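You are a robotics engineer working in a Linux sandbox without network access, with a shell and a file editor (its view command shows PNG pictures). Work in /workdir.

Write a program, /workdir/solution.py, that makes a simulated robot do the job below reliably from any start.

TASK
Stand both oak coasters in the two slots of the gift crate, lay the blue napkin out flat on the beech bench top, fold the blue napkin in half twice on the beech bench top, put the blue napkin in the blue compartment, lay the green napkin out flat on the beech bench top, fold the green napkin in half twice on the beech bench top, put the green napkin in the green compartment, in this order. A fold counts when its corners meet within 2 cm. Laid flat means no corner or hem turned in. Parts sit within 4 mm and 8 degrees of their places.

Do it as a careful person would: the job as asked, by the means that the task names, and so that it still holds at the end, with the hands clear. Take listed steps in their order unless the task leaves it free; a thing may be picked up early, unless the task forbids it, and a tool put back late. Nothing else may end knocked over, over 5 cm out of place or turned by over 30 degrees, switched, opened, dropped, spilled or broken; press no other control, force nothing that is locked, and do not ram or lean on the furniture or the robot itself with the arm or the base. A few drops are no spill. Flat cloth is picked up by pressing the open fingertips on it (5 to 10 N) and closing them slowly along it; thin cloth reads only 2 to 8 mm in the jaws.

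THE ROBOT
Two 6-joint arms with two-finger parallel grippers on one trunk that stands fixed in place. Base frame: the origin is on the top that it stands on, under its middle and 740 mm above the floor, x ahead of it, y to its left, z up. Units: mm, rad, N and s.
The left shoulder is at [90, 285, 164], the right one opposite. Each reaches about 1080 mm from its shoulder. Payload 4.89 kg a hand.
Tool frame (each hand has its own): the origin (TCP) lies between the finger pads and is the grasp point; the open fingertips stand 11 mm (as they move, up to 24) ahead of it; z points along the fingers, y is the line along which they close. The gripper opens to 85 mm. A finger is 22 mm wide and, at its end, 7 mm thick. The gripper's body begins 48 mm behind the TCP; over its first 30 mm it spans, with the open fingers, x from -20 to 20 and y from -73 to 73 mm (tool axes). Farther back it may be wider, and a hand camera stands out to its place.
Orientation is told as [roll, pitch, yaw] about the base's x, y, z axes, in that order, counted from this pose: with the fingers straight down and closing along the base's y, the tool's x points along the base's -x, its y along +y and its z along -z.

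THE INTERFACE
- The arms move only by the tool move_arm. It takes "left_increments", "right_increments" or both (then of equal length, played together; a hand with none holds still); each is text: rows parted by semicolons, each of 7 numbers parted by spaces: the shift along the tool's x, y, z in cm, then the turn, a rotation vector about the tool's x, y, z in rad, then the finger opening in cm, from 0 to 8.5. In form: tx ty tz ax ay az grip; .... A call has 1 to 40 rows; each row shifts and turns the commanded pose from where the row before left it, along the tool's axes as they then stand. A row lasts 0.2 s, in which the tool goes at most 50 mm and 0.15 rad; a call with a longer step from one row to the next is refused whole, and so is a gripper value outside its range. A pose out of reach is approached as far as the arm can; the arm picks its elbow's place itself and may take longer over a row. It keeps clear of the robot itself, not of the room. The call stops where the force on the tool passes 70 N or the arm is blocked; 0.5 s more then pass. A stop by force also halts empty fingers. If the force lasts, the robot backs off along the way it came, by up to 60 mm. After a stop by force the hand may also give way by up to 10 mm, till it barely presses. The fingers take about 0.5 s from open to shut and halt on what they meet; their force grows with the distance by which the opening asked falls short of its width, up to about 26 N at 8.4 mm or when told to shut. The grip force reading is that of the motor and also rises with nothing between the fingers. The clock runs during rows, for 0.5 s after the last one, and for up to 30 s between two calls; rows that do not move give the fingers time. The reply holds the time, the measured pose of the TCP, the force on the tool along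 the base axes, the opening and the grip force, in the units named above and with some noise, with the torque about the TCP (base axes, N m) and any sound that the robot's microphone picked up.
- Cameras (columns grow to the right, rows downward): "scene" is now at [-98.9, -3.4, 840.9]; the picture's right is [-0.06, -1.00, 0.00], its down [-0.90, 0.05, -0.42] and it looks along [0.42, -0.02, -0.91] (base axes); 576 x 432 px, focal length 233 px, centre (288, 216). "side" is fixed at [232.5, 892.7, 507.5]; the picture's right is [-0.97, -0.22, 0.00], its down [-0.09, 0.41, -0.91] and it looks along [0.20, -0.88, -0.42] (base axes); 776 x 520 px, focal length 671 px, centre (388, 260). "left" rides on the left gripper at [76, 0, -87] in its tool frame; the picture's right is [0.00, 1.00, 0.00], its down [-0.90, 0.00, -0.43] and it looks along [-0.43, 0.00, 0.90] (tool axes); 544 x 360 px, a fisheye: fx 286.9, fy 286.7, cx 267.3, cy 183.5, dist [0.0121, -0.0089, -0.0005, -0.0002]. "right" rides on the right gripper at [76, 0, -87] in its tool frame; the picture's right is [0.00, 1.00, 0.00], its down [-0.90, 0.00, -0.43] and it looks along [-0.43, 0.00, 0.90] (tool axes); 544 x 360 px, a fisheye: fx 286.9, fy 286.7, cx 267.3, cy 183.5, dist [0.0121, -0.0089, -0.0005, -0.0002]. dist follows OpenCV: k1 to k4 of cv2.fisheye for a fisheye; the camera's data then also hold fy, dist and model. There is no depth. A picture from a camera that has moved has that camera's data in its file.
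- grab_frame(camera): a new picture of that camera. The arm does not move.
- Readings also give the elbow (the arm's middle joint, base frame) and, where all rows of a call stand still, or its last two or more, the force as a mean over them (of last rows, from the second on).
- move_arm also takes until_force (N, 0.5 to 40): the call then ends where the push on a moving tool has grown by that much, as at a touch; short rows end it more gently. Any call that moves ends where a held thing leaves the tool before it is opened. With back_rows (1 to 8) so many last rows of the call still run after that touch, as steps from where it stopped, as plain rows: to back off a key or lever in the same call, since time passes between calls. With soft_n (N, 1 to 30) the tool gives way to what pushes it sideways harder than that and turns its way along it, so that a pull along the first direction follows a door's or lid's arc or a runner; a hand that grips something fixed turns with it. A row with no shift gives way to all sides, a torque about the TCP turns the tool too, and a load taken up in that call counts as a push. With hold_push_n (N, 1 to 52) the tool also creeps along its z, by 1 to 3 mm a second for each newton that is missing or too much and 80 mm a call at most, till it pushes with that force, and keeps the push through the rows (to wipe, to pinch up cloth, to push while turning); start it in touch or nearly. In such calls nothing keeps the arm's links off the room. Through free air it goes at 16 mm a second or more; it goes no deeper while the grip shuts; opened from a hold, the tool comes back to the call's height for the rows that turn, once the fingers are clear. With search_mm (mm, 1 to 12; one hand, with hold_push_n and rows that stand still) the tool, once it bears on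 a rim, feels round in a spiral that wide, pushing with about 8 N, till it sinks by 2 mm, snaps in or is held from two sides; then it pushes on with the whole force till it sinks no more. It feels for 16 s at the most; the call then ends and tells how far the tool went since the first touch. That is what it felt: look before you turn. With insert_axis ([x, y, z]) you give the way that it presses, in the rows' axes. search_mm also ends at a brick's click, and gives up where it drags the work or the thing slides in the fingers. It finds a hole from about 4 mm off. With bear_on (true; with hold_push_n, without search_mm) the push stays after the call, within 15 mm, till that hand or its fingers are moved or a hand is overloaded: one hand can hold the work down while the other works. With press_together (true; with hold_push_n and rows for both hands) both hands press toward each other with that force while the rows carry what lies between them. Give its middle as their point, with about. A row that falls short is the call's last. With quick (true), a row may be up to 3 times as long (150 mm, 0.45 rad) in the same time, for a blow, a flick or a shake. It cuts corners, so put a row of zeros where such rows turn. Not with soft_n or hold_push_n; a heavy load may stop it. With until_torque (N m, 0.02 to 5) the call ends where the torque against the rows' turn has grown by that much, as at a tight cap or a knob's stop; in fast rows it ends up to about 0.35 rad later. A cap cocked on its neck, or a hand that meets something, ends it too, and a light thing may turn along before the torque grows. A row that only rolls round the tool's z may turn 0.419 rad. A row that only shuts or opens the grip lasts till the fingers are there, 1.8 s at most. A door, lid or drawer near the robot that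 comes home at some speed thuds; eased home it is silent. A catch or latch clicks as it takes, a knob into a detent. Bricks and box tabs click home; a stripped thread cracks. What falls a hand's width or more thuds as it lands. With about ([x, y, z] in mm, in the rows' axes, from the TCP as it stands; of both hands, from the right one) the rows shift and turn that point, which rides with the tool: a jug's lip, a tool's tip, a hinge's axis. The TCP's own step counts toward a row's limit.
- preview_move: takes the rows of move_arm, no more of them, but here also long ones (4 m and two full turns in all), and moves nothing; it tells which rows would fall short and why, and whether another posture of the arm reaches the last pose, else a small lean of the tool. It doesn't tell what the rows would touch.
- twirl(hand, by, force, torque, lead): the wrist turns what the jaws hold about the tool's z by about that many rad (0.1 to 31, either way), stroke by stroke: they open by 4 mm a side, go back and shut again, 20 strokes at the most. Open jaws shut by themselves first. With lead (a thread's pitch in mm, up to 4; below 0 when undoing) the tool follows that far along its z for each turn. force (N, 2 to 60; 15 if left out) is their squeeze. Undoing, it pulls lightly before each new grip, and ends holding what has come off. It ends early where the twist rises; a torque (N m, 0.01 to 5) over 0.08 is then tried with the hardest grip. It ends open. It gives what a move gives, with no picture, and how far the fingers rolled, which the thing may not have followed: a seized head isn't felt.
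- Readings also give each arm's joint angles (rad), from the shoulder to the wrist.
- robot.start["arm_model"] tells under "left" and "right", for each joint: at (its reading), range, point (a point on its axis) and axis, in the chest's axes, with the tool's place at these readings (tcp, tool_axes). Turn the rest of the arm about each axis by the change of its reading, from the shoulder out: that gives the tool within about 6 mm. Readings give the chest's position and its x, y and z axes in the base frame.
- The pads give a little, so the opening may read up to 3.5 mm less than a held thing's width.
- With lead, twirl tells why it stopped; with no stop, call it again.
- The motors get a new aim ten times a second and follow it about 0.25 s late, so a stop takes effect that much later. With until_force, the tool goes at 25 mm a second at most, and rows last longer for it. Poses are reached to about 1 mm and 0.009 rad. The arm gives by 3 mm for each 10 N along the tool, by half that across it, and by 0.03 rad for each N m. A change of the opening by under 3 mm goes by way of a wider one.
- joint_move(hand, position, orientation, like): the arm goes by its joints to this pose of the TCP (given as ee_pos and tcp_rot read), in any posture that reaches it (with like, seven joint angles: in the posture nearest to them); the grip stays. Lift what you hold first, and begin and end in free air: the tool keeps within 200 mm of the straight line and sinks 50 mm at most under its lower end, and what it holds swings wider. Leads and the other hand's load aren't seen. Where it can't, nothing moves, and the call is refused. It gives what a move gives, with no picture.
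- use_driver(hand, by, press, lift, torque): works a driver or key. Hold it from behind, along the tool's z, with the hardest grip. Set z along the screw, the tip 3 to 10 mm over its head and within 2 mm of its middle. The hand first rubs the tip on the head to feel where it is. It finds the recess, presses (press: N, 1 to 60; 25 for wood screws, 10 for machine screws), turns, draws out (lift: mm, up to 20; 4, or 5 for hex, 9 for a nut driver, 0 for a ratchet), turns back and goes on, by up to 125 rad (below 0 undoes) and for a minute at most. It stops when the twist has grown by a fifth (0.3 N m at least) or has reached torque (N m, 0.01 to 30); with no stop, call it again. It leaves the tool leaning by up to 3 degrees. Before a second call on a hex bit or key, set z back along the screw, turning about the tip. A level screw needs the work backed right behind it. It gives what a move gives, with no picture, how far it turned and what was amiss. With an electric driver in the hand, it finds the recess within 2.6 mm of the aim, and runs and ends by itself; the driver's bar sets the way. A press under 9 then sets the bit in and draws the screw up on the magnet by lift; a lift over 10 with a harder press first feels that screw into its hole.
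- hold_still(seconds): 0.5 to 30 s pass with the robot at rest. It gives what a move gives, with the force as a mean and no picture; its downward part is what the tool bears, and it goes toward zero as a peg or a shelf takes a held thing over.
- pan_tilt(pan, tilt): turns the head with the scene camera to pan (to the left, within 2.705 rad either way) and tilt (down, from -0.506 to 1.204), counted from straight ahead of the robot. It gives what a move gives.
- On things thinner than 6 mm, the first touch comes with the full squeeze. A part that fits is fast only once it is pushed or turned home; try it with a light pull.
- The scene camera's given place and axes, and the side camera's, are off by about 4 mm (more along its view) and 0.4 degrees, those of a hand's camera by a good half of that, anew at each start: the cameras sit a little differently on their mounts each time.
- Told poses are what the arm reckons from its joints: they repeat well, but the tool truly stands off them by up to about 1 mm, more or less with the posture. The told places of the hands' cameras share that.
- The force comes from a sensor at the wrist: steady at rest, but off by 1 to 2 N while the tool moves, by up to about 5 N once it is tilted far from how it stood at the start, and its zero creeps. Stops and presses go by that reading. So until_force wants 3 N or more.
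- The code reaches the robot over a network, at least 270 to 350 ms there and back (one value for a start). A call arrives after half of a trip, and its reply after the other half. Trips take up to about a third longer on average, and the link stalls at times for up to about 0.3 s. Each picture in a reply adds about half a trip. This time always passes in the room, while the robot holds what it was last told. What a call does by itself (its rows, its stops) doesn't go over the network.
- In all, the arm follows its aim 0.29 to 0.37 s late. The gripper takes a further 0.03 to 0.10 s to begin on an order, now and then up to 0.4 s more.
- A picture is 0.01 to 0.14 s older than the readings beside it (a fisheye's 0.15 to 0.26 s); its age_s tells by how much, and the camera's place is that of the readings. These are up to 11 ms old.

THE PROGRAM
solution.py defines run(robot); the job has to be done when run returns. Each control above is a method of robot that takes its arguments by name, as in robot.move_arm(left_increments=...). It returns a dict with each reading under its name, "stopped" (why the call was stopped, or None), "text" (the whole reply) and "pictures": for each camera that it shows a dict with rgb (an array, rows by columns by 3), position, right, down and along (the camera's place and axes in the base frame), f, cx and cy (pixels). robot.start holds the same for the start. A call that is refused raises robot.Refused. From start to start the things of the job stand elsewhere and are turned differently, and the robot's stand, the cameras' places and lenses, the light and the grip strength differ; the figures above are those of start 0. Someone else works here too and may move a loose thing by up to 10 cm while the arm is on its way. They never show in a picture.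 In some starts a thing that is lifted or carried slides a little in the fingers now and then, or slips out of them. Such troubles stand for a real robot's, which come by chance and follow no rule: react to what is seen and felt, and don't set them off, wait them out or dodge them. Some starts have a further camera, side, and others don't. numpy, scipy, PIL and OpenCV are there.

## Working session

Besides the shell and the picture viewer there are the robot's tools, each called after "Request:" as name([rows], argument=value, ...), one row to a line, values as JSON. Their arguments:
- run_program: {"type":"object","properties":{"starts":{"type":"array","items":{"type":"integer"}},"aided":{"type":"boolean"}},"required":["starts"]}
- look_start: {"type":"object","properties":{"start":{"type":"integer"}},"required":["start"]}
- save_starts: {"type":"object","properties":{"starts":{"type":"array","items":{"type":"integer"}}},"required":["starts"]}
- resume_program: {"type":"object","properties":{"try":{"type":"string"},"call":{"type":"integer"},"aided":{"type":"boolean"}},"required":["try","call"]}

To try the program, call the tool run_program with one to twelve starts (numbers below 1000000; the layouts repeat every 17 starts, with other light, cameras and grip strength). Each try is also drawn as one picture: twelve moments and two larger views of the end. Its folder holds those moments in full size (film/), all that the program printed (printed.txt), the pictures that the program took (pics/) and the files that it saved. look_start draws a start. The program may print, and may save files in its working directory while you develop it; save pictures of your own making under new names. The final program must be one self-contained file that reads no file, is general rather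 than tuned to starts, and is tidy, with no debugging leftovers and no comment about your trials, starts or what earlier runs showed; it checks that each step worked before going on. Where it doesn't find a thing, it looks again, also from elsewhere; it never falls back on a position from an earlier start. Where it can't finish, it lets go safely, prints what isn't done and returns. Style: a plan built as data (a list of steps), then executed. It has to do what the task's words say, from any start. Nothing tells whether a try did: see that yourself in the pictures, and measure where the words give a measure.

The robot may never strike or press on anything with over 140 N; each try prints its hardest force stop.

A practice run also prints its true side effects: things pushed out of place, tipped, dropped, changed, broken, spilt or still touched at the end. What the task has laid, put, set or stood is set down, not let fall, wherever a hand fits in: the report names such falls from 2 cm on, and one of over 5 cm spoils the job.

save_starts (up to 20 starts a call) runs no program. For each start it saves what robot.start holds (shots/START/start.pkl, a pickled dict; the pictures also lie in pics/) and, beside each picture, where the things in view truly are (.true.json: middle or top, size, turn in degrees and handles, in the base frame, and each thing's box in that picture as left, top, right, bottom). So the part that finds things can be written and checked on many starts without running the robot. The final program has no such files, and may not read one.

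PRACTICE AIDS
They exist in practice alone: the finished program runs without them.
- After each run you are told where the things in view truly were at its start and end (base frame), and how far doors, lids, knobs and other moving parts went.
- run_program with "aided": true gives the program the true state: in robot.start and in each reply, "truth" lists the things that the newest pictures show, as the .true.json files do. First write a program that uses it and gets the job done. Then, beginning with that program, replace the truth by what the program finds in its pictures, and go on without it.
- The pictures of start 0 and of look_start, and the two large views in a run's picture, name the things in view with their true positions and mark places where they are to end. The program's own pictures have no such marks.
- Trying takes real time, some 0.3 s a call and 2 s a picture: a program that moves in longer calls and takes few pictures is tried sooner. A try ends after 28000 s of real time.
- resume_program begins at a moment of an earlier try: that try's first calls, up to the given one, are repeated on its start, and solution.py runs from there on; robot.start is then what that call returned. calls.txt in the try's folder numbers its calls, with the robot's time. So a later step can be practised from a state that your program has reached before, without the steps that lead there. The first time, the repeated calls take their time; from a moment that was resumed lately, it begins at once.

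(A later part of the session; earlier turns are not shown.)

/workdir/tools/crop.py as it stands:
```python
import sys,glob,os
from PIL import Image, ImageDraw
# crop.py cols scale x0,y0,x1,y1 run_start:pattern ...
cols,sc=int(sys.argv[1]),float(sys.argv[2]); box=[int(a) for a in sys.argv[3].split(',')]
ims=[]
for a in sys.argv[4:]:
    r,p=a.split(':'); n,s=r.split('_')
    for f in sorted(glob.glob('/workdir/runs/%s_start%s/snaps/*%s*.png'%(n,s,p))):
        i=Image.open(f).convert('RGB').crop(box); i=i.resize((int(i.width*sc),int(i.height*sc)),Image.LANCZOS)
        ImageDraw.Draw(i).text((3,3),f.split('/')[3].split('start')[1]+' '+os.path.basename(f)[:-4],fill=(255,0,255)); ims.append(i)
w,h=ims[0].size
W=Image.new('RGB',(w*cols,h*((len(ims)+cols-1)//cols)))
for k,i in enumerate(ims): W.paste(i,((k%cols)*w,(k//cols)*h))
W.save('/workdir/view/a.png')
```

Request:
run_program(starts=[0,1,2,3,4,5,6,7,8,9,10,11], aided=true)

```text
start 0: the program ran to its end; ended at 278 s after 109 calls; force stops 0; side effects: none; picture: runs/018_start0/film.png
truly, at the start (base frame, mm): oak coaster middle [540.0, 388.0, 53.0], turned -8.0 degrees; oak coaster middle [548.0, 444.0, 53.0], turned -8.0 degrees; blue napkin middle [455.0, -278.0, 21.0], its own corners [[453.0, -302.0, 1.0], [529.0, -297.0, 2.0], [520.0, -264.0, 9.0], [360.0, -245.0, 1.0]], 23% lying open; beech bench top top [325.0, -25.0, 0.0], turned -90.0 degrees; blue compartment top [475.0, -133.0, 6.0], turned 0.0 degrees; green napkin middle [506.0, 271.0, 20.0], its own corners [[511.0, 256.0, 1.0], [576.0, 297.0, 19.0], [560.0, 266.0, 42.0], [428.0, 247.0, 6.0]], 19% lying open; green compartment top [475.0, 83.0, 6.0], turned 0.0 degrees; light switch rocker middle [735.0, 300.0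, 403.0], turned to 7.0 degrees (shut -7.0, open 7.0); coaster holder middle [544.0, 416.0, 12.0], turned -8.0 degrees; plywood gift crate middle [475.0, -25.0, 18.0], turned 0.0 degrees; door lever middle [772.0, 712.0, 281.0], turned to -0.0 degrees (shut 0.0, open 40.0); folded teal t-shirt middle [522.0, -516.0, 30.0], turned -89.0 degrees; yellow t-shirt middle [270.0, 400.0, 33.0], its own corners (two of the hem, then the upper outer ends) [[306.0, 487.0, 2.0], [178.0, 386.0, 2.0], [253.0, 363.0, 1.0], [357.0, 439.0, 1.0]], the middle of its top edge [317.0, 330.0, 10.0], 21% lying open; folded teal t-shirt middle [525.0, -514.0, 10.0], turned -91.0 degrees
truly, at the end (base frame, mm): oak coaster middle [540.0, 388.0, 53.0], turned -8.0 degrees; oak coaster middle [548.0, 444.0, 53.0], turned -8.0 degrees; blue napkin middle [462.0, -147.0, 22.0], its own corners [[441.0, -93.0, 9.0], [410.0, -96.0, 7.0], [367.0, -180.0, 48.0], [444.0, -148.0, 7.0]], 24% lying open; beech bench top top [325.0, -25.0, 0.0], turned -90.0 degrees; blue compartment top [475.0, -133.0, 6.0], turned 0.0 degrees; green napkin middle [506.0, 271.0, 20.0], its own corners [[511.0, 256.0, 1.0], [576.0, 297.0, 19.0], [560.0, 266.0, 42.0], [428.0, 247.0, 6.0]], 19% lying open; green compartment top [475.0, 83.0, 6.0], turned 0.0 degrees; plywood gift crate middle [475.0, -25.0, 18.0], turned 0.0 degrees; red t-shirt middle [270.0, -451.0, 34.0], its own corners (two of the hem, then the upper outer ends) [[357.0, -486.0, 2.0], [258.0, -359.0, 2.0], [233.0, -434.0, 1.0], [309.0, -537.0, 1.0]], the middle of its top edge [200.0, -497.0, 10.0], 21% lying open; folded teal t-shirt middle [522.0, -516.0, 30.0], turned -89.0 degrees; folded teal t-shirt middle [525.0, -514.0, 10.0], turned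 -91.0 degrees
truly, parts that move: light switch rocker turns from -7 (shut) to 7 (open) degrees: 7 at the start, 7 to 7 on the way, 7 at the end; door lever turns from 0 (shut) to 40 (open) degrees: -0 at the start, -0 to -0 on the way, -0 at the end

start 1: the program ran to its end; ended at 293 s after 109 calls; force stops 0; side effects: none; picture: runs/018_start1/film.png
truly, at the start (base frame, mm): oak coaster middle [513.0, 430.0, 53.0], turned -33.0 degrees; oak coaster middle [543.0, 476.0, 53.0], turned -33.0 degrees; blue napkin middle [455.0, -279.0, 21.0], its own corners [[453.0, -302.0, 1.0], [528.0, -297.0, 2.0], [520.0, -264.0, 9.0], [360.0, -245.0, 1.0]], 23% lying open; beech bench top top [325.0, -25.0, 0.0], turned -90.0 degrees; blue compartment top [475.0, -133.0, 6.0], turned 0.0 degrees; green napkin middle [490.0, 257.0, 15.0], its own corners [[489.0, 247.0, 1.0], [571.0, 254.0, 7.0], [597.0, 279.0, 1.0], [371.0, 316.0, 2.0]], 35% lying open; green compartment top [475.0, 83.0, 6.0], turned 0.0 degrees; light switch rocker middle [736.0, 300.0, 403.0], turned to 7.0 degrees (shut -7.0, open 7.0); plywood gift crate middle [475.0, -25.0, 18.0], turned 0.0 degrees; coaster holder middle [528.0, 453.0, 12.0], turned -33.0 degrees; door lever middle [772.0, 711.0, 281.0], turned to -0.0 degrees (shut 0.0, open 40.0); yellow t-shirt middle [271.0, 400.0, 33.0], its own corners (two of the hem, then the upper outer ends) [[306.0, 487.0, 2.0], [179.0, 386.0, 2.0], [253.0, 363.0, 1.0], [357.0, 439.0, 1.0]], the middle of its top edge [317.0, 329.0, 10.0], 21% lying open; folded teal t-shirt middle [522.0, -516.0, 30.0], turned -90.0 degrees; folded teal t-shirt middle [525.0, -514.0, 10.0], turned -91.0 degrees
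truly, at the end (base frame, mm): oak coaster middle [513.0, 430.0, 53.0], turned -33.0 degrees; oak coaster middle [543.0, 476.0, 53.0], turned -33.0 degrees; blue napkin middle [476.0, -132.0, 16.0], its own corners [[456.0, -77.0, 7.0], [422.0, -82.0, 30.0], [414.0, -76.0, 7.0], [431.0, -84.0, 7.0]], 25% lying open; beech bench top top [325.0, -25.0, 0.0], turned -90.0 degrees; blue compartment top [475.0, -133.0, 6.0], turned 0.0 degrees; green napkin middle [490.0, 257.0, 15.0], its own corners [[489.0, 247.0, 1.0], [571.0, 254.0, 7.0], [597.0, 279.0, 1.0], [371.0, 316.0, 2.0]], 35% lying open; green compartment top [475.0, 83.0, 6.0], turned 0.0 degrees; plywood gift crate middle [475.0, -25.0, 18.0], turned 0.0 degrees; red t-shirt middle [270.0, -451.0, 34.0], its own corners (two of the hem, then the upper outer ends) [[357.0, -486.0, 2.0], [258.0, -359.0, 2.0], [233.0, -434.0, 1.0], [309.0, -537.0, 1.0]], the middle of its top edge [200.0, -497.0, 10.0], 21% lying open; folded teal t-shirt middle [522.0, -516.0, 30.0], turned -90.0 degrees; folded teal t-shirt middle [525.0, -514.0, 10.0], turned -91.0 degrees
truly, parts that move: light switch rocker turns from -7 (shut) to 7 (open) degrees: 7 at the start, 7 to 7 on the way, 7 at the end; door lever turns from 0 (shut) to 40 (open) degrees: -0 at the start, -0 to -0 on the way, -0 at the end

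start 2: the program ran to its end; ended at 188 s after 78 calls; force stops 0; side effects: none; picture: runs/018_start2/film.png
truly, at the start (base frame, mm): oak coaster middle [637.0, 383.0, 53.0], turned 27.0 degrees; oak coaster middle [612.0, 433.0, 53.0], turned 27.0 degrees; blue napkin middle [455.0, -279.0, 21.0], its own corners [[453.0, -302.0, 1.0], [528.0, -297.0, 2.0], [520.0, -264.0, 9.0], [360.0, -245.0, 1.0]], 23% lying open; beech bench top top [325.0, -25.0, 0.0], turned -90.0 degrees; blue compartment top [475.0, -133.0, 6.0], turned 0.0 degrees; green napkin middle [486.0, 285.0, 21.0], its own corners [[488.0, 272.0, 1.0], [562.0, 284.0, 2.0], [543.0, 269.0, 22.0], [405.0, 280.0, 2.0]], 19% lying open; green compartment top [475.0, 83.0, 6.0], turned 0.0 degrees; light switch rocker middle [736.0, 300.0, 403.0], turned to 7.0 degrees (shut -7.0, open 7.0); coaster holder middle [625.0, 408.0, 12.0], turned 27.0 degrees; plywood gift crate middle [475.0, -25.0, 18.0], turned 0.0 degrees; door lever middle [772.0, 711.0, 281.0], turned to -0.0 degrees (shut 0.0, open 40.0); folded teal t-shirt middle [522.0, -516.0, 30.0], turned -90.0 degrees; folded teal t-shirt middle [525.0, -514.0, 10.0], turned -91.0 degrees; yellow t-shirt middle [271.0, 400.0, 33.0], its own corners (two of the hem, then the upper outer ends) [[306.0, 487.0, 2.0], [179.0, 386.0, 2.0], [253.0, 363.0, 1.0], [357.0, 439.0, 1.0]], the middle of its top edge [317.0, 329.0, 10.0], 21% lying open
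truly, at the end (base frame, mm): oak coaster middle [637.0, 383.0, 53.0], turned 27.0 degrees; oak coaster middle [612.0, 433.0, 53.0], turned 27.0 degrees; blue napkin middle [233.0, 21.0, 2.0], its own corners [[357.0, 120.0, 1.0], [109.0, 149.0, 1.0], [106.0, -96.0, 2.0], [291.0, -78.0, 1.0]], 89% lying open; beech bench top top [325.0, -25.0, 0.0], turned -90.0 degrees; blue compartment top [475.0, -133.0, 6.0], turned 0.0 degrees; green napkin middle [486.0, 285.0, 21.0], its own corners [[488.0, 272.0, 1.0], [562.0, 284.0, 2.0], [543.0, 269.0, 22.0], [405.0, 280.0, 2.0]], 19% lying open; green compartment top [475.0, 83.0, 6.0], turned 0.0 degrees; red t-shirt middle [270.0, -451.0, 34.0], its own corners (two of the hem, then the upper outer ends) [[357.0, -486.0, 2.0], [258.0, -359.0, 2.0], [233.0, -434.0, 1.0], [309.0, -537.0, 1.0]], the middle of its top edge [200.0, -497.0, 10.0], 21% lying open; plywood gift crate middle [475.0, -25.0, 18.0], turned 0.0 degrees; folded teal t-shirt middle [522.0, -516.0, 30.0], turned -90.0 degrees; folded teal t-shirt middle [525.0, -514.0, 10.0], turned -91.0 degrees
truly, parts that move: light switch rocker turns from -7 (shut) to 7 (open) degrees: 7 at the start, 7 to 7 on the way, 7 at the end; door lever turns from 0 (shut) to 40 (open) degrees: -0 at the start, -0 to -0 on the way, -0 at the end

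start 3: the program ran to its end; ended at 186 s after 78 calls; force stops 0; side effects: none; picture: runs/018_start3/film.png
truly, at the start (base frame, mm): oak coaster middle [473.0, 341.0, 53.0], turned -27.0 degrees; oak coaster middle [498.0, 391.0, 53.0], turned -27.0 degrees; blue napkin middle [455.0, -378.0, 21.0], its own corners [[453.0, -402.0, 1.0], [529.0, -397.0, 2.0], [520.0, -364.0, 9.0], [360.0, -345.0, 1.0]], 23% lying open; beech bench top top [325.0, -125.0, 0.0], turned -90.0 degrees; blue compartment top [475.0, -233.0, 6.0], turned 0.0 degrees; green napkin middle [488.0, 168.0, 20.0], its own corners [[496.0, 161.0, 1.0], [556.0, 159.0, 10.0], [562.0, 140.0, 1.0], [394.0, 210.0, 12.0]], 21% lying open; green compartment top [475.0, -17.0, 6.0], turned 0.0 degrees; light switch rocker middle [735.0, 200.0, 403.0], turned to 7.0 degrees (shut -7.0, open 7.0); folded teal t-shirt middle [522.0, -616.0, 30.0], turned -89.0 degrees; folded teal t-shirt middle [525.0, -614.0, 10.0], turned -91.0 degrees; coaster holder middle [485.0, 366.0, 12.0], turned -27.0 degrees; plywood gift crate middle [475.0, -125.0, 18.0], turned 0.0 degrees; yellow t-shirt middle [270.0, 300.0, 33.0], its own corners (two of the hem, then the upper outer ends) [[306.0, 387.0, 2.0], [179.0, 286.0, 2.0], [253.0, 263.0, 1.0], [357.0, 339.0, 1.0]], the middle of its top edge [317.0, 230.0, 10.0], 21% lying open
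truly, at the end (base frame, mm): oak coaster middle [473.0, 341.0, 53.0], turned -27.0 degrees; oak coaster middle [498.0, 391.0, 53.0], turned -27.0 degrees; blue napkin middle [223.0, 26.0, 2.0], its own corners [[98.0, -79.0, 4.0], [99.0, 147.0, 1.0], [348.0, 115.0, 1.0], [344.0, -110.0, 1.0]], 89% lying open; beech bench top top [325.0, -125.0, 0.0], turned -90.0 degrees; blue compartment top [475.0, -233.0, 6.0], turned 0.0 degrees; green napkin middle [488.0, 168.0, 20.0], its own corners [[496.0, 161.0, 1.0], [556.0, 159.0, 10.0], [562.0, 140.0, 1.0], [394.0, 210.0, 12.0]], 21% lying open; green compartment top [475.0, -17.0, 6.0], turned 0.0 degrees; plywood gift crate middle [475.0, -125.0, 18.0], turned 0.0 degrees; red t-shirt middle [270.0, -551.0, 34.0], its own corners (two of the hem, then the upper outer ends) [[357.0, -586.0, 2.0], [258.0, -459.0, 2.0], [233.0, -534.0, 1.0], [309.0, -637.0, 1.0]], the middle of its top edge [200.0, -597.0, 10.0], 21% lying open; yellow t-shirt middle [270.0, 300.0, 33.0], its own corners (two of the hem, then the upper outer ends) [[306.0, 387.0, 2.0], [179.0, 286.0, 2.0], [253.0, 263.0, 1.0], [357.0, 339.0, 1.0]], the middle of its top edge [317.0, 230.0, 10.0], 21% lying open
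truly, parts that move: light switch rocker turns from -7 (shut) to 7 (open) degrees: 7 at the start, 7 to 7 on the way, 7 at the end

start 4: the program ran to its end; ended at 280 s after 109 calls; force stops 0; side effects: none; picture: runs/018_start4/film.png
truly, at the start (base frame, mm): oak coaster middle [464.0, 424.0, 53.0], turned -15.0 degrees; oak coaster middle [478.0, 478.0, 53.0], turned -15.0 degrees; blue napkin middle [455.0, -278.0, 21.0], its own corners [[453.0, -302.0, 1.0], [529.0, -297.0, 2.0], [520.0, -264.0, 9.0], [360.0, -245.0, 1.0]], 23% lying open; beech bench top top [325.0, -25.0, 0.0], turned -90.0 degrees; blue compartment top [475.0, -133.0, 6.0], turned 0.0 degrees; green napkin middle [470.0, 259.0, 15.0], its own corners [[475.0, 239.0, 1.0], [568.0, 272.0, 12.0], [528.0, 263.0, 48.0], [337.0, 266.0, 1.0]], 31% lying open; green compartment top [475.0, 83.0, 6.0], turned 0.0 degrees; light switch rocker middle [735.0, 300.0, 403.0], turned to 7.0 degrees (shut -7.0, open 7.0); plywood gift crate middle [475.0, -25.0, 18.0], turned 0.0 degrees; coaster holder middle [471.0, 451.0, 12.0], turned -15.0 degrees; yellow t-shirt middle [270.0, 400.0, 33.0], its own corners (two of the hem, then the upper outer ends) [[306.0, 487.0, 2.0], [178.0, 386.0, 2.0], [253.0, 363.0, 1.0], [357.0, 439.0, 1.0]], the middle of its top edge [317.0, 330.0, 10.0], 21% lying open; folded teal t-shirt middle [522.0, -516.0, 30.0], turned -89.0 degrees
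truly, at the end (base frame, mm): oak coaster middle [464.0, 424.0, 53.0], turned -15.0 degrees; oak coaster middle [478.0, 478.0, 53.0], turned -15.0 degrees; blue napkin middle [460.0, -146.0, 23.0], its own corners [[351.0, -121.0, 36.0], [417.0, -95.0, 10.0], [435.0, -77.0, 7.0], [461.0, -168.0, 7.0]], 27% lying open; beech bench top top [325.0, -25.0, 0.0], turned -90.0 degrees; blue compartment top [475.0, -133.0, 6.0], turned 0.0 degrees; green napkin middle [470.0, 259.0, 15.0], its own corners [[475.0, 239.0, 1.0], [568.0, 272.0, 12.0], [528.0, 263.0, 48.0], [337.0, 266.0, 1.0]], 31% lying open; green compartment top [475.0, 83.0, 6.0], turned 0.0 degrees; plywood gift crate middle [475.0, -25.0, 18.0], turned 0.0 degrees; red t-shirt middle [270.0, -451.0, 34.0], its own corners (two of the hem, then the upper outer ends) [[357.0, -486.0, 2.0], [258.0, -359.0, 2.0], [233.0, -434.0, 1.0], [309.0, -537.0, 1.0]], the middle of its top edge [200.0, -497.0, 10.0], 21% lying open; folded teal t-shirt middle [522.0, -516.0, 30.0], turned -89.0 degrees; folded teal t-shirt middle [525.0, -514.0, 10.0], turned -91.0 degrees
truly, parts that move: light switch rocker turns from -7 (shut) to 7 (open) degrees: 7 at the start, 7 to 7 on the way, 7 at the end

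start 5: the program ran to its end; ended at 290 s after 126 calls; force stops 0; side effects: none; picture: runs/018_start5/film.png
truly, at the start (base frame, mm): oak coaster middle [466.0, 464.0, 53.0], turned -16.0 degrees; oak coaster middle [481.0, 518.0, 53.0], turned -16.0 degrees; blue napkin middle [455.0, -229.0, 21.0], its own corners [[453.0, -252.0, 1.0], [528.0, -247.0, 2.0], [520.0, -214.0, 9.0], [360.0, -195.0, 1.0]], 23% lying open; beech bench top top [325.0, 25.0, 0.0], turned -90.0 degrees; blue compartment top [475.0, -83.0, 6.0], turned 0.0 degrees; green napkin middle [491.0, 287.0, 16.0], its own corners [[479.0, 252.0, 1.0], [568.0, 334.0, 1.0], [537.0, 300.0, 23.0], [394.0, 321.0, 1.0]], 29% lying open; green compartment top [475.0, 133.0, 6.0], turned 0.0 degrees; plywood gift crate middle [475.0, 25.0, 18.0], turned 0.0 degrees; yellow t-shirt middle [270.0, 451.0, 33.0], its own corners (two of the hem, then the upper outer ends) [[306.0, 537.0, 2.0], [179.0, 437.0, 2.0], [253.0, 413.0, 1.0], [357.0, 489.0, 1.0]], the middle of its top edge [317.0, 380.0, 11.0], 21% lying open
truly, at the end (base frame, mm): oak coaster middle [466.0, 464.0, 53.0], turned -16.0 degrees; oak coaster middle [481.0, 518.0, 53.0], turned -16.0 degrees; blue napkin middle [230.0, -23.0, 3.0], its own corners [[137.0, 100.0, 1.0], [131.0, -141.0, 1.0], [346.0, -114.0, 1.0], [341.0, 79.0, 1.0]], 82% lying open; beech bench top top [325.0, 25.0, 0.0], turned -90.0 degrees; blue compartment top [475.0, -83.0, 6.0], turned 0.0 degrees; green napkin middle [491.0, 287.0, 16.0], its own corners [[479.0, 252.0, 1.0], [568.0, 334.0, 1.0], [537.0, 300.0, 23.0], [394.0, 321.0, 1.0]], 29% lying open; green compartment top [475.0, 133.0, 6.0], turned 0.0 degrees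; red t-shirt middle [270.0, -401.0, 34.0], its own corners (two of the hem, then the upper outer ends) [[357.0, -436.0, 2.0], [258.0, -309.0, 2.0], [233.0, -384.0, 1.0], [309.0, -487.0, 1.0]], the middle of its top edge [200.0, -447.0, 10.0], 21% lying open; plywood gift crate middle [475.0, 25.0, 18.0], turned 0.0 degrees; folded teal t-shirt middle [522.0, -466.0, 30.0], turned -90.0 degrees; folded teal t-shirt middle [525.0, -464.0, 10.0], turned -91.0 degrees
truly, parts that move: light switch rocker turns from -7 (shut) to 7 (open) degrees: 7 at the start, 7 to 7 on the way, 7 at the end

start 6: the program ran to its end; ended at 296 s after 109 calls; force stops 0; side effects: none; picture: runs/018_start6/film.png
truly, at the start (base frame, mm): oak coaster middle [492.0, 460.0, 53.0], turned 24.0 degrees; oak coaster middle [469.0, 512.0, 53.0], turned 24.0 degrees; blue napkin middle [455.0, -279.0, 21.0], its own corners [[453.0, -302.0, 1.0], [528.0, -297.0, 2.0], [520.0, -264.0, 9.0], [360.0, -245.0, 1.0]], 23% lying open; beech bench top top [325.0, -25.0, 0.0], turned -90.0 degrees; blue compartment top [475.0, -133.0, 6.0], turned 0.0 degrees; green napkin middle [494.0, 255.0, 18.0], its own corners [[499.0, 240.0, 1.0], [571.0, 270.0, 2.0], [562.0, 234.0, 27.0], [448.0, 218.0, 8.0]], 18% lying open; green compartment top [475.0, 83.0, 6.0], turned 0.0 degrees; plywood gift crate middle [475.0, -25.0, 18.0], turned 0.0 degrees; coaster holder middle [481.0, 486.0, 12.0], turned 24.0 degrees; yellow t-shirt middle [269.0, 402.0, 32.0], its own corners (two of the hem, then the upper outer ends) [[306.0, 487.0, 2.0], [179.0, 388.0, 2.0], [253.0, 363.0, 1.0], [357.0, 439.0, 1.0]], the middle of its top edge [317.0, 330.0, 13.0], 21% lying open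; folded teal t-shirt middle [522.0, -516.0, 30.0], turned -90.0 degrees; door lever middle [772.0, 711.0, 281.0], turned to -0.0 degrees (shut 0.0, open 40.0)
truly, at the end (base frame, mm): oak coaster middle [492.0, 460.0, 53.0], turned 24.0 degrees; oak coaster middle [469.0, 512.0, 53.0], turned 24.0 degrees; blue napkin middle [493.0, -132.0, 17.0], its own corners [[454.0, -82.0, 8.0], [433.0, -81.0, 26.0], [459.0, -69.0, 7.0], [434.0, -94.0, 17.0]], 22% lying open; beech bench top top [325.0, -25.0, 0.0], turned -90.0 degrees; blue compartment top [475.0, -133.0, 6.0], turned 0.0 degrees; green napkin middle [494.0, 255.0, 18.0], its own corners [[499.0, 240.0, 1.0], [571.0, 270.0, 2.0], [562.0, 234.0, 27.0], [448.0, 218.0, 8.0]], 18% lying open; green compartment top [475.0, 83.0, 6.0], turned 0.0 degrees; plywood gift crate middle [475.0, -25.0, 18.0], turned 0.0 degrees; red t-shirt middle [270.0, -451.0, 34.0], its own corners (two of the hem, then the upper outer ends) [[357.0, -486.0, 2.0], [258.0, -359.0, 2.0], [233.0, -434.0, 1.0], [309.0, -537.0, 1.0]], the middle of its top edge [200.0, -497.0, 10.0], 21% lying open; folded teal t-shirt middle [522.0, -516.0, 30.0], turned -90.0 degrees; folded teal t-shirt middle [525.0, -514.0, 10.0], turned -91.0 degrees
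truly, parts that move: door lever turns from 0 (shut) to 40 (open) degrees: -0 at the start, -0 to -0 on the way, -0 at the end; light switch rocker turns from -7 (shut) to 7 (open) degrees: 7 at the start, 7 to 7 on the way, 7 at the end

start 7: the program ran to its end; ended at 280 s after 109 calls; force stops 0; side effects: none; picture: runs/018_start7/film.png
truly, at the start (base frame, mm): oak coaster middle [607.0, 344.0, 53.0], turned -2.0 degrees; oak coaster middle [609.0, 400.0, 53.0], turned -2.0 degrees; blue napkin middle [455.0, -279.0, 21.0], its own corners [[453.0, -302.0, 1.0], [528.0, -297.0, 2.0], [520.0, -264.0, 9.0], [360.0, -245.0, 1.0]], 23% lying open; beech bench top top [325.0, -25.0, 0.0], turned -90.0 degrees; blue compartment top [475.0, -133.0, 6.0], turned 0.0 degrees; green napkin middle [478.0, 249.0, 13.0], its own corners [[502.0, 227.0, 1.0], [565.0, 269.0, 11.0], [560.0, 286.0, 4.0], [340.0, 278.0, 1.0]], 39% lying open; green compartment top [475.0, 83.0, 6.0], turned 0.0 degrees; light switch rocker middle [736.0, 300.0, 403.0], turned to 7.0 degrees (shut -7.0, open 7.0); coaster holder middle [608.0, 372.0, 12.0], turned -2.0 degrees; plywood gift crate middle [475.0, -25.0, 18.0], turned 0.0 degrees; folded teal t-shirt middle [522.0, -516.0, 30.0], turned -90.0 degrees; folded teal t-shirt middle [525.0, -514.0, 10.0], turned -91.0 degrees; yellow t-shirt middle [271.0, 400.0, 33.0], its own corners (two of the hem, then the upper outer ends) [[306.0, 487.0, 2.0], [179.0, 386.0, 2.0], [253.0, 363.0, 1.0], [357.0, 439.0, 1.0]], the middle of its top edge [317.0, 329.0, 10.0], 21% lying open
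truly, at the end (base frame, mm): oak coaster middle [607.0, 344.0, 53.0], turned -2.0 degrees; oak coaster middle [609.0, 400.0, 53.0], turned -2.0 degrees; blue napkin middle [476.0, -137.0, 18.0], its own corners [[420.0, -89.0, 7.0], [423.0, -80.0, 7.0], [435.0, -78.0, 7.0], [430.0, -79.0, 7.0]], 23% lying open; beech bench top top [325.0, -25.0, 0.0], turned -90.0 degrees; blue compartment top [475.0, -133.0, 6.0], turned 0.0 degrees; green napkin middle [478.0, 249.0, 13.0], its own corners [[502.0, 227.0, 1.0], [565.0, 269.0, 11.0], [560.0, 286.0, 4.0], [340.0, 278.0, 1.0]], 39% lying open; green compartment top [475.0, 83.0, 6.0], turned 0.0 degrees; plywood gift crate middle [475.0, -25.0, 18.0], turned 0.0 degrees; red t-shirt middle [270.0, -451.0, 34.0], its own corners (two of the hem, then the upper outer ends) [[357.0, -486.0, 2.0], [258.0, -359.0, 2.0], [233.0, -434.0, 1.0], [309.0, -537.0, 1.0]], the middle of its top edge [200.0, -497.0, 10.0], 21% lying open; folded teal t-shirt middle [522.0, -516.0, 30.0], turned -90.0 degrees; folded teal t-shirt middle [525.0, -514.0, 10.0], turned -91.0 degrees
truly, parts that move: light switch rocker turns from -7 (shut) to 7 (open) degrees: 7 at the start, 7 to 7 on the way, 7 at the end

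start 8: the program ran to its end; ended at 267 s after 109 calls; force stops 0; side effects: none; picture: runs/018_start8/film.png
truly, at the start (base frame, mm): oak coaster middle [510.0, 307.0, 53.0], turned 0.0 degrees; oak coaster middle [510.0, 363.0, 53.0], turned 0.0 degrees; blue napkin middle [455.0, -378.0, 21.0], its own corners [[453.0, -402.0, 1.0], [529.0, -397.0, 2.0], [520.0, -364.0, 9.0], [360.0, -345.0, 1.0]], 23% lying open; beech bench top top [325.0, -125.0, 0.0], turned -90.0 degrees; blue compartment top [475.0, -233.0, 6.0], turned 0.0 degrees; green napkin middle [479.0, 170.0, 22.0], its own corners [[479.0, 156.0, 2.0], [544.0, 190.0, 21.0], [539.0, 153.0, 41.0], [401.0, 160.0, 3.0]], 17% lying open; green compartment top [475.0, -17.0, 6.0], turned 0.0 degrees; light switch rocker middle [735.0, 200.0, 403.0], turned to 7.0 degrees (shut -7.0, open 7.0); folded teal t-shirt middle [522.0, -616.0, 30.0], turned -89.0 degrees; folded teal t-shirt middle [525.0, -614.0, 10.0], turned -91.0 degrees; plywood gift crate middle [475.0, -125.0, 18.0], turned 0.0 degrees; red t-shirt middle [270.0, -551.0, 34.0], its own corners (two of the hem, then the upper outer ends) [[357.0, -586.0, 2.0], [258.0, -459.0, 2.0], [233.0, -534.0, 1.0], [309.0, -637.0, 1.0]], the middle of its top edge [200.0, -597.0, 10.0], 21% lying open; coaster holder middle [510.0, 335.0, 12.0], turned 0.0 degrees
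truly, at the end (base frame, mm): oak coaster middle [510.0, 307.0, 53.0], turned 0.0 degrees; oak coaster middle [510.0, 363.0, 53.0], turned 0.0 degrees; blue napkin middle [469.0, -238.0, 18.0], its own corners [[419.0, -194.0, 7.0], [401.0, -206.0, 7.0], [455.0, -192.0, 7.0], [413.0, -203.0, 7.0]], 23% lying open; beech bench top top [325.0, -125.0, 0.0], turned -90.0 degrees; blue compartment top [475.0, -233.0, 6.0], turned 0.0 degrees; green napkin middle [479.0, 170.0, 22.0], its own corners [[479.0, 156.0, 2.0], [544.0, 190.0, 21.0], [539.0, 153.0, 41.0], [401.0, 160.0, 3.0]], 17% lying open; green compartment top [475.0, -17.0, 6.0], turned 0.0 degrees; plywood gift crate middle [475.0, -125.0, 18.0], turned 0.0 degrees; red t-shirt middle [270.0, -551.0, 34.0], its own corners (two of the hem, then the upper outer ends) [[357.0, -586.0, 2.0], [258.0, -459.0, 2.0], [233.0, -534.0, 1.0], [309.0, -637.0, 1.0]], the middle of its top edge [200.0, -597.0, 10.0], 21% lying open; folded teal t-shirt middle [522.0, -616.0, 30.0], turned -89.0 degrees; folded teal t-shirt middle [525.0, -614.0, 10.0], turned -91.0 degrees
truly, parts that move: light switch rocker turns from -7 (shut) to 7 (open) degrees: 7 at the start, 7 to 7 on the way, 7 at the end

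start 9: the program ran to its end; ended at 276 s after 109 calls; force stops 0; side effects: none; picture: runs/018_start9/film.png
truly, at the start (base frame, mm): oak coaster middle [468.0, 382.0, 53.0], turned -5.0 degrees; oak coaster middle [472.0, 438.0, 53.0], turned -5.0 degrees; blue napkin middle [455.0, -278.0, 21.0], its own corners [[453.0, -302.0, 1.0], [529.0, -297.0, 2.0], [520.0, -264.0, 9.0], [360.0, -245.0, 1.0]], 23% lying open; beech bench top top [325.0, -25.0, 0.0], turned -90.0 degrees; blue compartment top [475.0, -133.0, 6.0], turned 0.0 degrees; green napkin middle [489.0, 275.0, 16.0], its own corners [[471.0, 253.0, 10.0], [571.0, 287.0, 3.0], [556.0, 305.0, 6.0], [357.0, 273.0, 2.0]], 31% lying open; green compartment top [475.0, 83.0, 6.0], turned 0.0 degrees; light switch rocker middle [735.0, 300.0, 403.0], turned to 7.0 degrees (shut -7.0, open 7.0); coaster holder middle [470.0, 410.0, 12.0], turned -5.0 degrees; plywood gift crate middle [475.0, -25.0, 18.0], turned 0.0 degrees; yellow t-shirt middle [270.0, 400.0, 33.0], its own corners (two of the hem, then the upper outer ends) [[306.0, 487.0, 2.0], [178.0, 386.0, 2.0], [253.0, 363.0, 1.0], [357.0, 439.0, 1.0]], the middle of its top edge [317.0, 330.0, 10.0], 21% lying open
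truly, at the end (base frame, mm): oak coaster middle [468.0, 382.0, 53.0], turned -5.0 degrees; oak coaster middle [472.0, 438.0, 53.0], turned -5.0 degrees; blue napkin middle [476.0, -136.0, 13.0], its own corners [[421.0, -79.0, 13.0], [418.0, -94.0, 22.0], [413.0, -79.0, 22.0], [431.0, -103.0, 7.0]], 24% lying open; beech bench top top [325.0, -25.0, 0.0], turned -90.0 degrees; blue compartment top [475.0, -133.0, 6.0], turned 0.0 degrees; green napkin middle [489.0, 275.0, 16.0], its own corners [[471.0, 253.0, 10.0], [571.0, 287.0, 3.0], [556.0, 305.0, 6.0], [357.0, 273.0, 2.0]], 31% lying open; green compartment top [475.0, 83.0, 6.0], turned 0.0 degrees; plywood gift crate middle [475.0, -25.0, 18.0], turned 0.0 degrees; red t-shirt middle [270.0, -451.0, 34.0], its own corners (two of the hem, then the upper outer ends) [[357.0, -486.0, 2.0], [258.0, -359.0, 2.0], [233.0, -434.0, 1.0], [309.0, -537.0, 1.0]], the middle of its top edge [200.0, -497.0, 10.0], 21% lying open; folded teal t-shirt middle [522.0, -516.0, 30.0], turned -89.0 degrees; folded teal t-shirt middle [525.0, -514.0, 10.0], turned -91.0 degrees
truly, parts that move: light switch rocker turns from -7 (shut) to 7 (open) degrees: 7 at the start, 7 to 7 on the way, 7 at the end

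start 10: the program ran to its end; ended at 305 s after 109 calls; force stops 0; side effects: none; picture: runs/018_start10/film.png
truly, at the start (base frame, mm): oak coaster middle [592.0, 317.0, 53.0], turned -8.0 degrees; oak coaster middle [600.0, 372.0, 53.0], turned -8.0 degrees; blue napkin middle [455.0, -379.0, 21.0], its own corners [[453.0, -402.0, 1.0], [528.0, -397.0, 2.0], [520.0, -364.0, 9.0], [360.0, -345.0, 1.0]], 23% lying open; beech bench top top [325.0, -125.0, 0.0], turned -90.0 degrees; blue compartment top [475.0, -233.0, 6.0], turned 0.0 degrees; green napkin middle [494.0, 185.0, 22.0], its own corners [[496.0, 163.0, 4.0], [580.0, 159.0, 1.0], [552.0, 153.0, 52.0], [403.0, 256.0, 1.0]], 22% lying open; green compartment top [475.0, -17.0, 6.0], turned 0.0 degrees; light switch rocker middle [736.0, 200.0, 403.0], turned to 7.0 degrees (shut -7.0, open 7.0); plywood gift crate middle [475.0, -125.0, 18.0], turned 0.0 degrees; coaster holder middle [596.0, 344.0, 12.0], turned -8.0 degrees; yellow t-shirt middle [271.0, 300.0, 33.0], its own corners (two of the hem, then the upper outer ends) [[306.0, 387.0, 2.0], [179.0, 286.0, 2.0], [253.0, 263.0, 1.0], [357.0, 339.0, 1.0]], the middle of its top edge [317.0, 229.0, 10.0], 21% lying open
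truly, at the end (base frame, mm): oak coaster middle [592.0, 317.0, 53.0], turned -8.0 degrees; oak coaster middle [600.0, 372.0, 53.0], turned -8.0 degrees; blue napkin middle [464.0, -249.0, 19.0], its own corners [[450.0, -196.0, 7.0], [405.0, -193.0, 14.0], [409.0, -229.0, 7.0], [432.0, -211.0, 7.0]], 22% lying open; beech bench top top [325.0, -125.0, 0.0], turned -90.0 degrees; blue compartment top [475.0, -233.0, 6.0], turned 0.0 degrees; green napkin middle [494.0, 185.0, 22.0], its own corners [[496.0, 163.0, 4.0], [580.0, 159.0, 1.0], [552.0, 153.0, 52.0], [403.0, 256.0, 1.0]], 22% lying open; green compartment top [475.0, -17.0, 6.0], turned 0.0 degrees; plywood gift crate middle [475.0, -125.0, 18.0], turned 0.0 degrees; red t-shirt middle [270.0, -551.0, 34.0], its own corners (two of the hem, then the upper outer ends) [[357.0, -586.0, 2.0], [258.0, -459.0, 2.0], [233.0, -534.0, 1.0], [309.0, -637.0, 1.0]], the middle of its top edge [200.0, -597.0, 10.0], 21% lying open; folded teal t-shirt middle [522.0, -616.0, 30.0], turned -90.0 degrees; folded teal t-shirt middle [525.0, -614.0, 10.0], turned -91.0 degrees
truly, parts that move: light switch rocker turns from -7 (shut) to 7 (open) degrees: 7 at the start, 7 to 7 on the way, 7 at the end

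start 11: the program ran to its end; ended at 281 s after 109 calls; force stops 0; side effects: none; picture: runs/018_start11/film.png
truly, at the start (base frame, mm): oak coaster middle [536.0, 483.0, 53.0], turned -30.0 degrees; oak coaster middle [564.0, 531.0, 53.0], turned -30.0 degrees; blue napkin middle [455.0, -228.0, 21.0], its own corners [[453.0, -252.0, 1.0], [529.0, -247.0, 2.0], [520.0, -214.0, 9.0], [360.0, -195.0, 1.0]], 23% lying open; beech bench top top [325.0, 25.0, 0.0], turned -90.0 degrees; blue compartment top [475.0, -83.0, 6.0], turned 0.0 degrees; green napkin middle [494.0, 305.0, 18.0], its own corners [[484.0, 291.0, 1.0], [560.0, 275.0, 1.0], [576.0, 318.0, 4.0], [365.0, 326.0, 1.0]], 29% lying open; green compartment top [475.0, 133.0, 6.0], turned 0.0 degrees; light switch rocker middle [735.0, 350.0, 403.0], turned to 7.0 degrees (shut -7.0, open 7.0); plywood gift crate middle [475.0, 25.0, 18.0], turned 0.0 degrees; coaster holder middle [550.0, 507.0, 12.0], turned -30.0 degrees; yellow t-shirt middle [270.0, 450.0, 33.0], its own corners (two of the hem, then the upper outer ends) [[306.0, 537.0, 2.0], [178.0, 436.0, 2.0], [253.0, 413.0, 1.0], [357.0, 489.0, 1.0]], the middle of its top edge [317.0, 380.0, 10.0], 21% lying open; folded teal t-shirt middle [522.0, -466.0, 30.0], turned -89.0 degrees; folded teal t-shirt middle [525.0, -464.0, 10.0], turned -91.0 degrees
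truly, at the end (base frame, mm): oak coaster middle [536.0, 483.0, 53.0], turned -30.0 degrees; oak coaster middle [564.0, 531.0, 53.0], turned -30.0 degrees; blue napkin middle [471.0, -89.0, 18.0], its own corners [[448.0, -39.0, 13.0], [412.0, -34.0, 18.0], [413.0, -48.0, 8.0], [419.0, -39.0, 7.0]], 22% lying open; beech bench top top [325.0, 25.0, 0.0], turned -90.0 degrees; blue compartment top [475.0, -83.0, 6.0], turned 0.0 degrees; green napkin middle [494.0, 305.0, 18.0], its own corners [[484.0, 291.0, 1.0], [560.0, 275.0, 1.0], [576.0, 318.0, 4.0], [365.0, 326.0, 1.0]], 29% lying open; green compartment top [475.0, 133.0, 6.0], turned 0.0 degrees; plywood gift crate middle [475.0, 25.0, 18.0], turned 0.0 degrees; red t-shirt middle [270.0, -401.0, 34.0], its own corners (two of the hem, then the upper outer ends) [[357.0, -436.0, 2.0], [258.0, -309.0, 2.0], [233.0, -384.0, 1.0], [309.0, -487.0, 1.0]], the middle of its top edge [200.0, -447.0, 10.0], 21% lying open; folded teal t-shirt middle [522.0, -466.0, 30.0], turned -89.0 degrees; folded teal t-shirt middle [525.0, -464.0, 10.0], turned -91.0 degrees
truly, parts that move: light switch rocker turns from -7 (shut) to 7 (open) degrees: 7 at the start, 7 to 7 on the way, 7 at the end
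```

```bash
cd /workdir; python3 tools/brief.py '018_*' | cut -c1-170; python3 tools/crop.py 6 1.1 150,110,390,340 018_0:[acde]-*left 018_1:[acde]-*left 018_2:[acde]-*left 018_3:[acde]-*left 018_4:[acde]-*right 018_5:[acde]-*right; python3 tools/crop.py 8 0.8 150,110,390,340 018_0:[acde]-* 018_1:[acde]-* 018_2:[acde]-* 018_3:[acde]-* 018_4:[acde]-* 
```

```text
== 018_start0
 -> a0.23 s188/100/134/93 d22 T 0.23 top60 z1,2,9,1,
lay 36 c16 SHAKE p2.0 len300 p1.6/2.0 -> a0.63 s259/210/246/116 d15 T 0.63 top26 z1,1,2,9,
lay 105 c44 p2.0/2.0 -> a0.89 s226/227/255/247 d20 T 0.89 top12 z1,1,1,1,
STRETCH 156 c66 -> a0.93 s224/251/253/247 d25 T 0.94 top12 z1,1,1,1,
F1 187 c78 p2.0/2.0 -> a0.49 s252/125/242/122 d3 T 0.50 top25 z4,2,3,2, gaps 5 30
F2 215 c87 p9.6/9.2 -> a0.31 s160/132/129/147 d28 T 0.31 top44 z6,1,1,1, gap 114
PUT 246 c98 p2.8 contents area 23263 box [168. 168. 168. 168.] at [1. 7.] t 277.3  TRUE [([[441,-93,9],[410,-96,7],[367,-180,48],[444,-148,7]],0.24,49.0)]
== 018_start1
 -> a0.22 s189/98/125/90 d19 T 0.23 top60 z1,2,9,1,
lay 37 c16 SHAKE p2.0 len297 p1.6/2.0 -> a0.62 s261/205/248/112 d13 T 0.61 top24 z1,1,4,7,
lay 110 c44 p2.0/1.6 ASTRAY left [ 132.5 -190.   265. ] [ 132.1 -172.2  263.7] t: 142.1 -> a0.88 s232/250/264/207 d20 T 0.87 top17 z1,1,2,1,
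STRETCH 168 c66 -> a0.96 s232/255/255/249 d20 T 0.94 top12 z1,8,2,1,
F1 199 c78 p2.0/2.0 -> a0.47 s256/103/263/129 d8 T 0.47 top19 z1,12,1,3, gaps 18 41
F2 229 c87 p2.8/2.0 -> a0.26 s125/127/134/128 d6 T 0.26 top27 z3,11,1,1, gap 34
PUT 260 c98 p2.8 contents area 23299 box [168. 166. 168. 166.] at [-4.  5.] t 292.5  TRUE [([[456,-77,7],[422,-82,30],[414,-76,7],[431,-84,7]],0.25,43.0)]
== 018_start10
 -> a0.22 s190/101/129/86 d21 T 0.23 top60 z1,2,9,1,
lay 36 c16 SHAKE p1.9 len294 p1.6/1.9 -> a0.72 s245/253/269/142 d33 T 0.73 top29 z1,1,1,1,
lay 106 c44 p1.6/1.6 -> a0.90 s225/240/235/254 d7 T 0.92 top14 z1,1,1,1,
STRETCH 173 c66 -> a0.96 s244/239/251/250 d5 T 0.98 top8 z1,1,1,1,
F1 203 c78 p1.6/1.6 -> a0.49 s247/123/255/121 d5 T 0.51 top9 z3,2,1,2, gaps 3 6
F2 241 c87 p7.9/2.4 -> a0.28 s139/130/128/138 d17 T 0.28 top24 z4,17,16,1, gap 68
PUT 272 c98 p6.8 contents area 24992 box [168. 165. 168. 165.] at [-2. -5.] t 304.5  TRUE [([[450,-196,7],[405,-193,14],[409,-229,7],[432,-211,7]],0.22,43.0)]
== 018_start11
 -> a0.23 s189/102/136/85 d21 T 0.23 top60 z1,2,9,1,
lay 36 c16 SHAKE p1.9 len300 p1.6/1.9 -> a0.61 s270/211/243/106 d15 T 0.60 top22 z1,1,3,16,
lay 104 c44 p1.9/1.6 ASTRAY left [ 135.6 -190.   265. ] [ 135.3 -171.   263.6] t: 128.6 -> a0.87 s228/246/255/214 d20 T 0.87 top13 z1,1,1,1,
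STRETCH 153 c66 -> a0.93 s225/252/255/245 d18 T 0.93 top13 z1,1,1,1,
F1 184 c78 p1.9/6.4 -> a0.49 s253/118/260/127 d9 T 0.50 top19 z1,1,1,5, gaps 18 29
F2 216 c87 p2.6/2.9 -> a0.27 s136/122/126/137 d17 T 0.27 top25 z12,2,3,2, gap 34
PUT 248 c98 p2.9 contents area 26620 box [168. 168. 168. 168.] at [-2. -2.] t 280.2  TRUE [([[448,-39,13],[412,-34,18],[413,-48,8],[419,-39,7]],0.22,41.0)]
== 018_start2
 -> a0.23 s186/99/135/91 d20 T 0.23 top60 z1,2,9,1,
lay 35 c16 SHAKE p2.0 len300 p1.7/2.0 -> a0.62 s242/200/255/116 d7 T 0.62 top31 z1,1,4,13,
lay 100 c44 p2.0/2.0 -> a0.85 s208/212/270/244 d13 T 0.86 top15 z1,1,1,1,
STRETCH 158 c66 -> a0.89 s209/234/258/250 d10 T 0.89 top13 z1,1,2,1,
== 018_start3
 -> a0.22 s190/103/129/80 d22 T 0.23 top60 z1,2,9,1,
lay 37 c16 SHAKE p1.9 len294 p1.9/1.9 -> a0.79 s258/241/253/162 d38 T 0.77 top22 z1,1,1,11,
lay 103 c44 p1.9/1.9 STOP stopped in row 4 (left hand): the held thing left the tool; the c -> a0.83 s248/194/246/237 d10 T 0.83 top18 z3,1,1,11,
STRETCH 155 c66 -> a0.91 s239/238/244/234 d4 T 0.89 top13 z4,1,1,1,
== 018_start4
 -> a0.23 s190/104/135/81 d21 T 0.23 top60 z1,2,9,1,
lay 35 c16 SHAKE p1.9 len303 p1.9/1.9 -> a0.54 s283/167/232/105 d13 T 0.54 top17 z9,1,2,1,
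lay 110 c44 p7.2/1.9 -> a0.97 s239/252/245/249 d8 T 0.95 top14 z7,1,1,3,
STRETCH 156 c66 -> a0.97 s245/242/257/244 d7 T 0.96 top8 z6,2,1,2,
F1 186 c78 p1.7/1.9 -> a0.49 s121/250/125/253 d3 T 0.50 top16 z1,3,2,1, gaps 2 7
F2 214 c87 p2.4/2.4 -> a0.28 s136/132/127/150 d14 T 0.29 top29 z1,1,1,1, gap 77
PUT 248 c98 p1.9 contents area 21628 box [168. 168. 168. 168.] at [ 8. 10.] t 279.0  TRUE [([[351,-121,36],[417,-95,10],[435,-77,7],[461,-168,7]],0.27,59.0)]
== 018_start5
 -> a0.22 s193/101/125/83 d22 T 0.23 top60 z1,2,9,1,
lay 36 c16 SHAKE p1.6 len276 p0.0/1.6 len297 p1.6/1.6 -> a0.66 s250/232/250/232 d105 T 0.65 top26 z1,1,1,1,
lay 127 c60 p1.6/1.6 -> a0.84 s252/205/243/217 d15 T 0.82 top18 z1,1,2,1,
lay 186 c82 p2.0/1.6 -> a0.80 s215/246/184/252 d14 T 0.78 top26 z1,1,3,1,
lay 237 c104 p1.6/8.4 -> a0.84 s236/224/230/237 d16 T 0.82 top21 z1,1,1,1,
== 018_start6
 -> a0.23 s192/103/132/85 d22 T 0.23 top60 z1,2,9,1,
lay 38 c16 SHAKE p2.1 len294 p2.1/2.1 -> a0.63 s367/228/227/121 d83 T 0.63 top24 z2,2,1,6,
lay 111 c44 p9.7/2.1 -> a0.83 s239/248/256/179 d12 T 0.84 top21 z2,1,1,21,
STRETCH 166 c66 -> a0.91 s229/236/252/241 d19 T 0.92 top25 z5,1,1,16,
F1 197 c78 p2.1/2.1 -> a0.47 s240/122/250/117 d9 T 0.48 top14 z1,14,6,1, gaps 13 16
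F2 230 c87 p2.8/2.1 -> a0.23 s128/108/117/134 d12 T 0.24 top30 z3,17,1,10, gap 45
PUT 262 c98 p4.4 contents area 19838 box [168. 153. 168. 153.] at [8. 7.] t 295.2  TRUE [([[454,-82,8],[433,-81,26],[459,-69,7],[434,-94,17]],0.22,45.0)]
== 018_start7
 -> a0.23 s189/102/135/87 d21 T 0.23 top60 z1,2,9,1,
lay 36 c16 SHAKE p2.0 len288 p2.3/2.0 -> a0.70 s248/198/248/165 d24 T 0.69 top25 z1,1,1,25,
lay 102 c44 p2.0/2.0 ASTRAY left [ 133.1 -190.   265. ] [ 133.6 -173.9  264.3] t: 125.9 ASTRAY right [ 330. -290.  300.] [ 332.  -293.2  291. ] t: 151.5 -> a0.90 s249/211
STRETCH 151 c66 -> a0.96 s238/249/246/246 d5 T 0.95 top7 z2,1,1,1,
F1 182 c78 p1.6/1.6 -> a0.49 s244/124/258/123 d5 T 0.49 top13 z1,1,2,1, gaps 6 8
F2 215 c87 p2.9/2.3 -> a0.26 s127/124/130/131 d7 T 0.26 top19 z1,3,1,1, gap 23
PUT 246 c98 p6.0 contents area 26292 box [165. 168. 165. 168.] at [ 2. -2.] t 279.3  TRUE [([[420,-89,7],[423,-80,7],[435,-78,7],[430,-79,7]],0.23,46.0)]
== 018_start8
 -> a0.23 s186/98/131/92 d21 T 0.23 top60 z1,2,9,1,
lay 35 c16 SHAKE p2.0 len291 p2.0/2.0 -> a0.54 s271/162/230/119 d11 T 0.54 top26 z8,1,2,1,
lay 100 c44 p2.0/2.0 ASTRAY left [ 134.5 -190.   265. ] [ 133.7 -167.8  264.5] t: 121.2 -> a0.97 s247/242/250/249 d7 T 0.95 top15 z1,1,1,15,
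STRETCH 146 c66 -> a0.98 s246/254/248/247 d5 T 0.97 top12 z1,1,1,12,
F1 176 c78 p2.0/2.0 -> a0.50 s251/123/259/123 d4 T 0.50 top8 z1,3,1,1, gaps 5 6
F2 204 c87 p2.8/2.4 -> a0.26 s112/126/148/131 d14 T 0.26 top26 z3,4,1,4, gap 33
PUT 234 c98 p9.2 contents area 26039 box [168. 168. 168. 168.] at [-0. -3.] t 266.0  TRUE [([[419,-194,7],[401,-206,7],[455,-192,7],[413,-203,7]],0.23,37.0)]
== 018_start9
 -> a0.23 s189/101/135/86 d20 T 0.23 top60 z1,2,9,1,
lay 36 c16 SHAKE p2.1 len297 p2.1/2.1 -> a0.56 s287/202/210/105 d42 T 0.58 top25 z1,1,3,14,
lay 105 c44 p2.1/2.1 ASTRAY left [ 135. -190.  265.] [ 133.8 -173.4  263.8] t: 128.3 -> a0.86 s236/246/248/208 d21 T 0.88 top22 z1,1,1,1,
STRETCH 153 c66 -> a0.94 s234/250/244/243 d6 T 0.97 top13 z1,1,1,1,
F1 182 c78 p1.7/1.7 -> a0.48 s247/121/245/121 d3 T 0.50 top23 z1,2,2,1, gaps 1 32
F2 210 c87 p5.2/2.7 -> a0.25 s134/129/121/129 d18 T 0.28 top20 z8,11,10,1, gap 37
PUT 244 c98 p8.4 contents area 26829 box [168. 168. 168. 168.] at [1. 0.] t 275.7  TRUE [([[421,-79,13],[418,-94,22],[413,-79,22],[431,-103,7]],0.24,31.0)]
```

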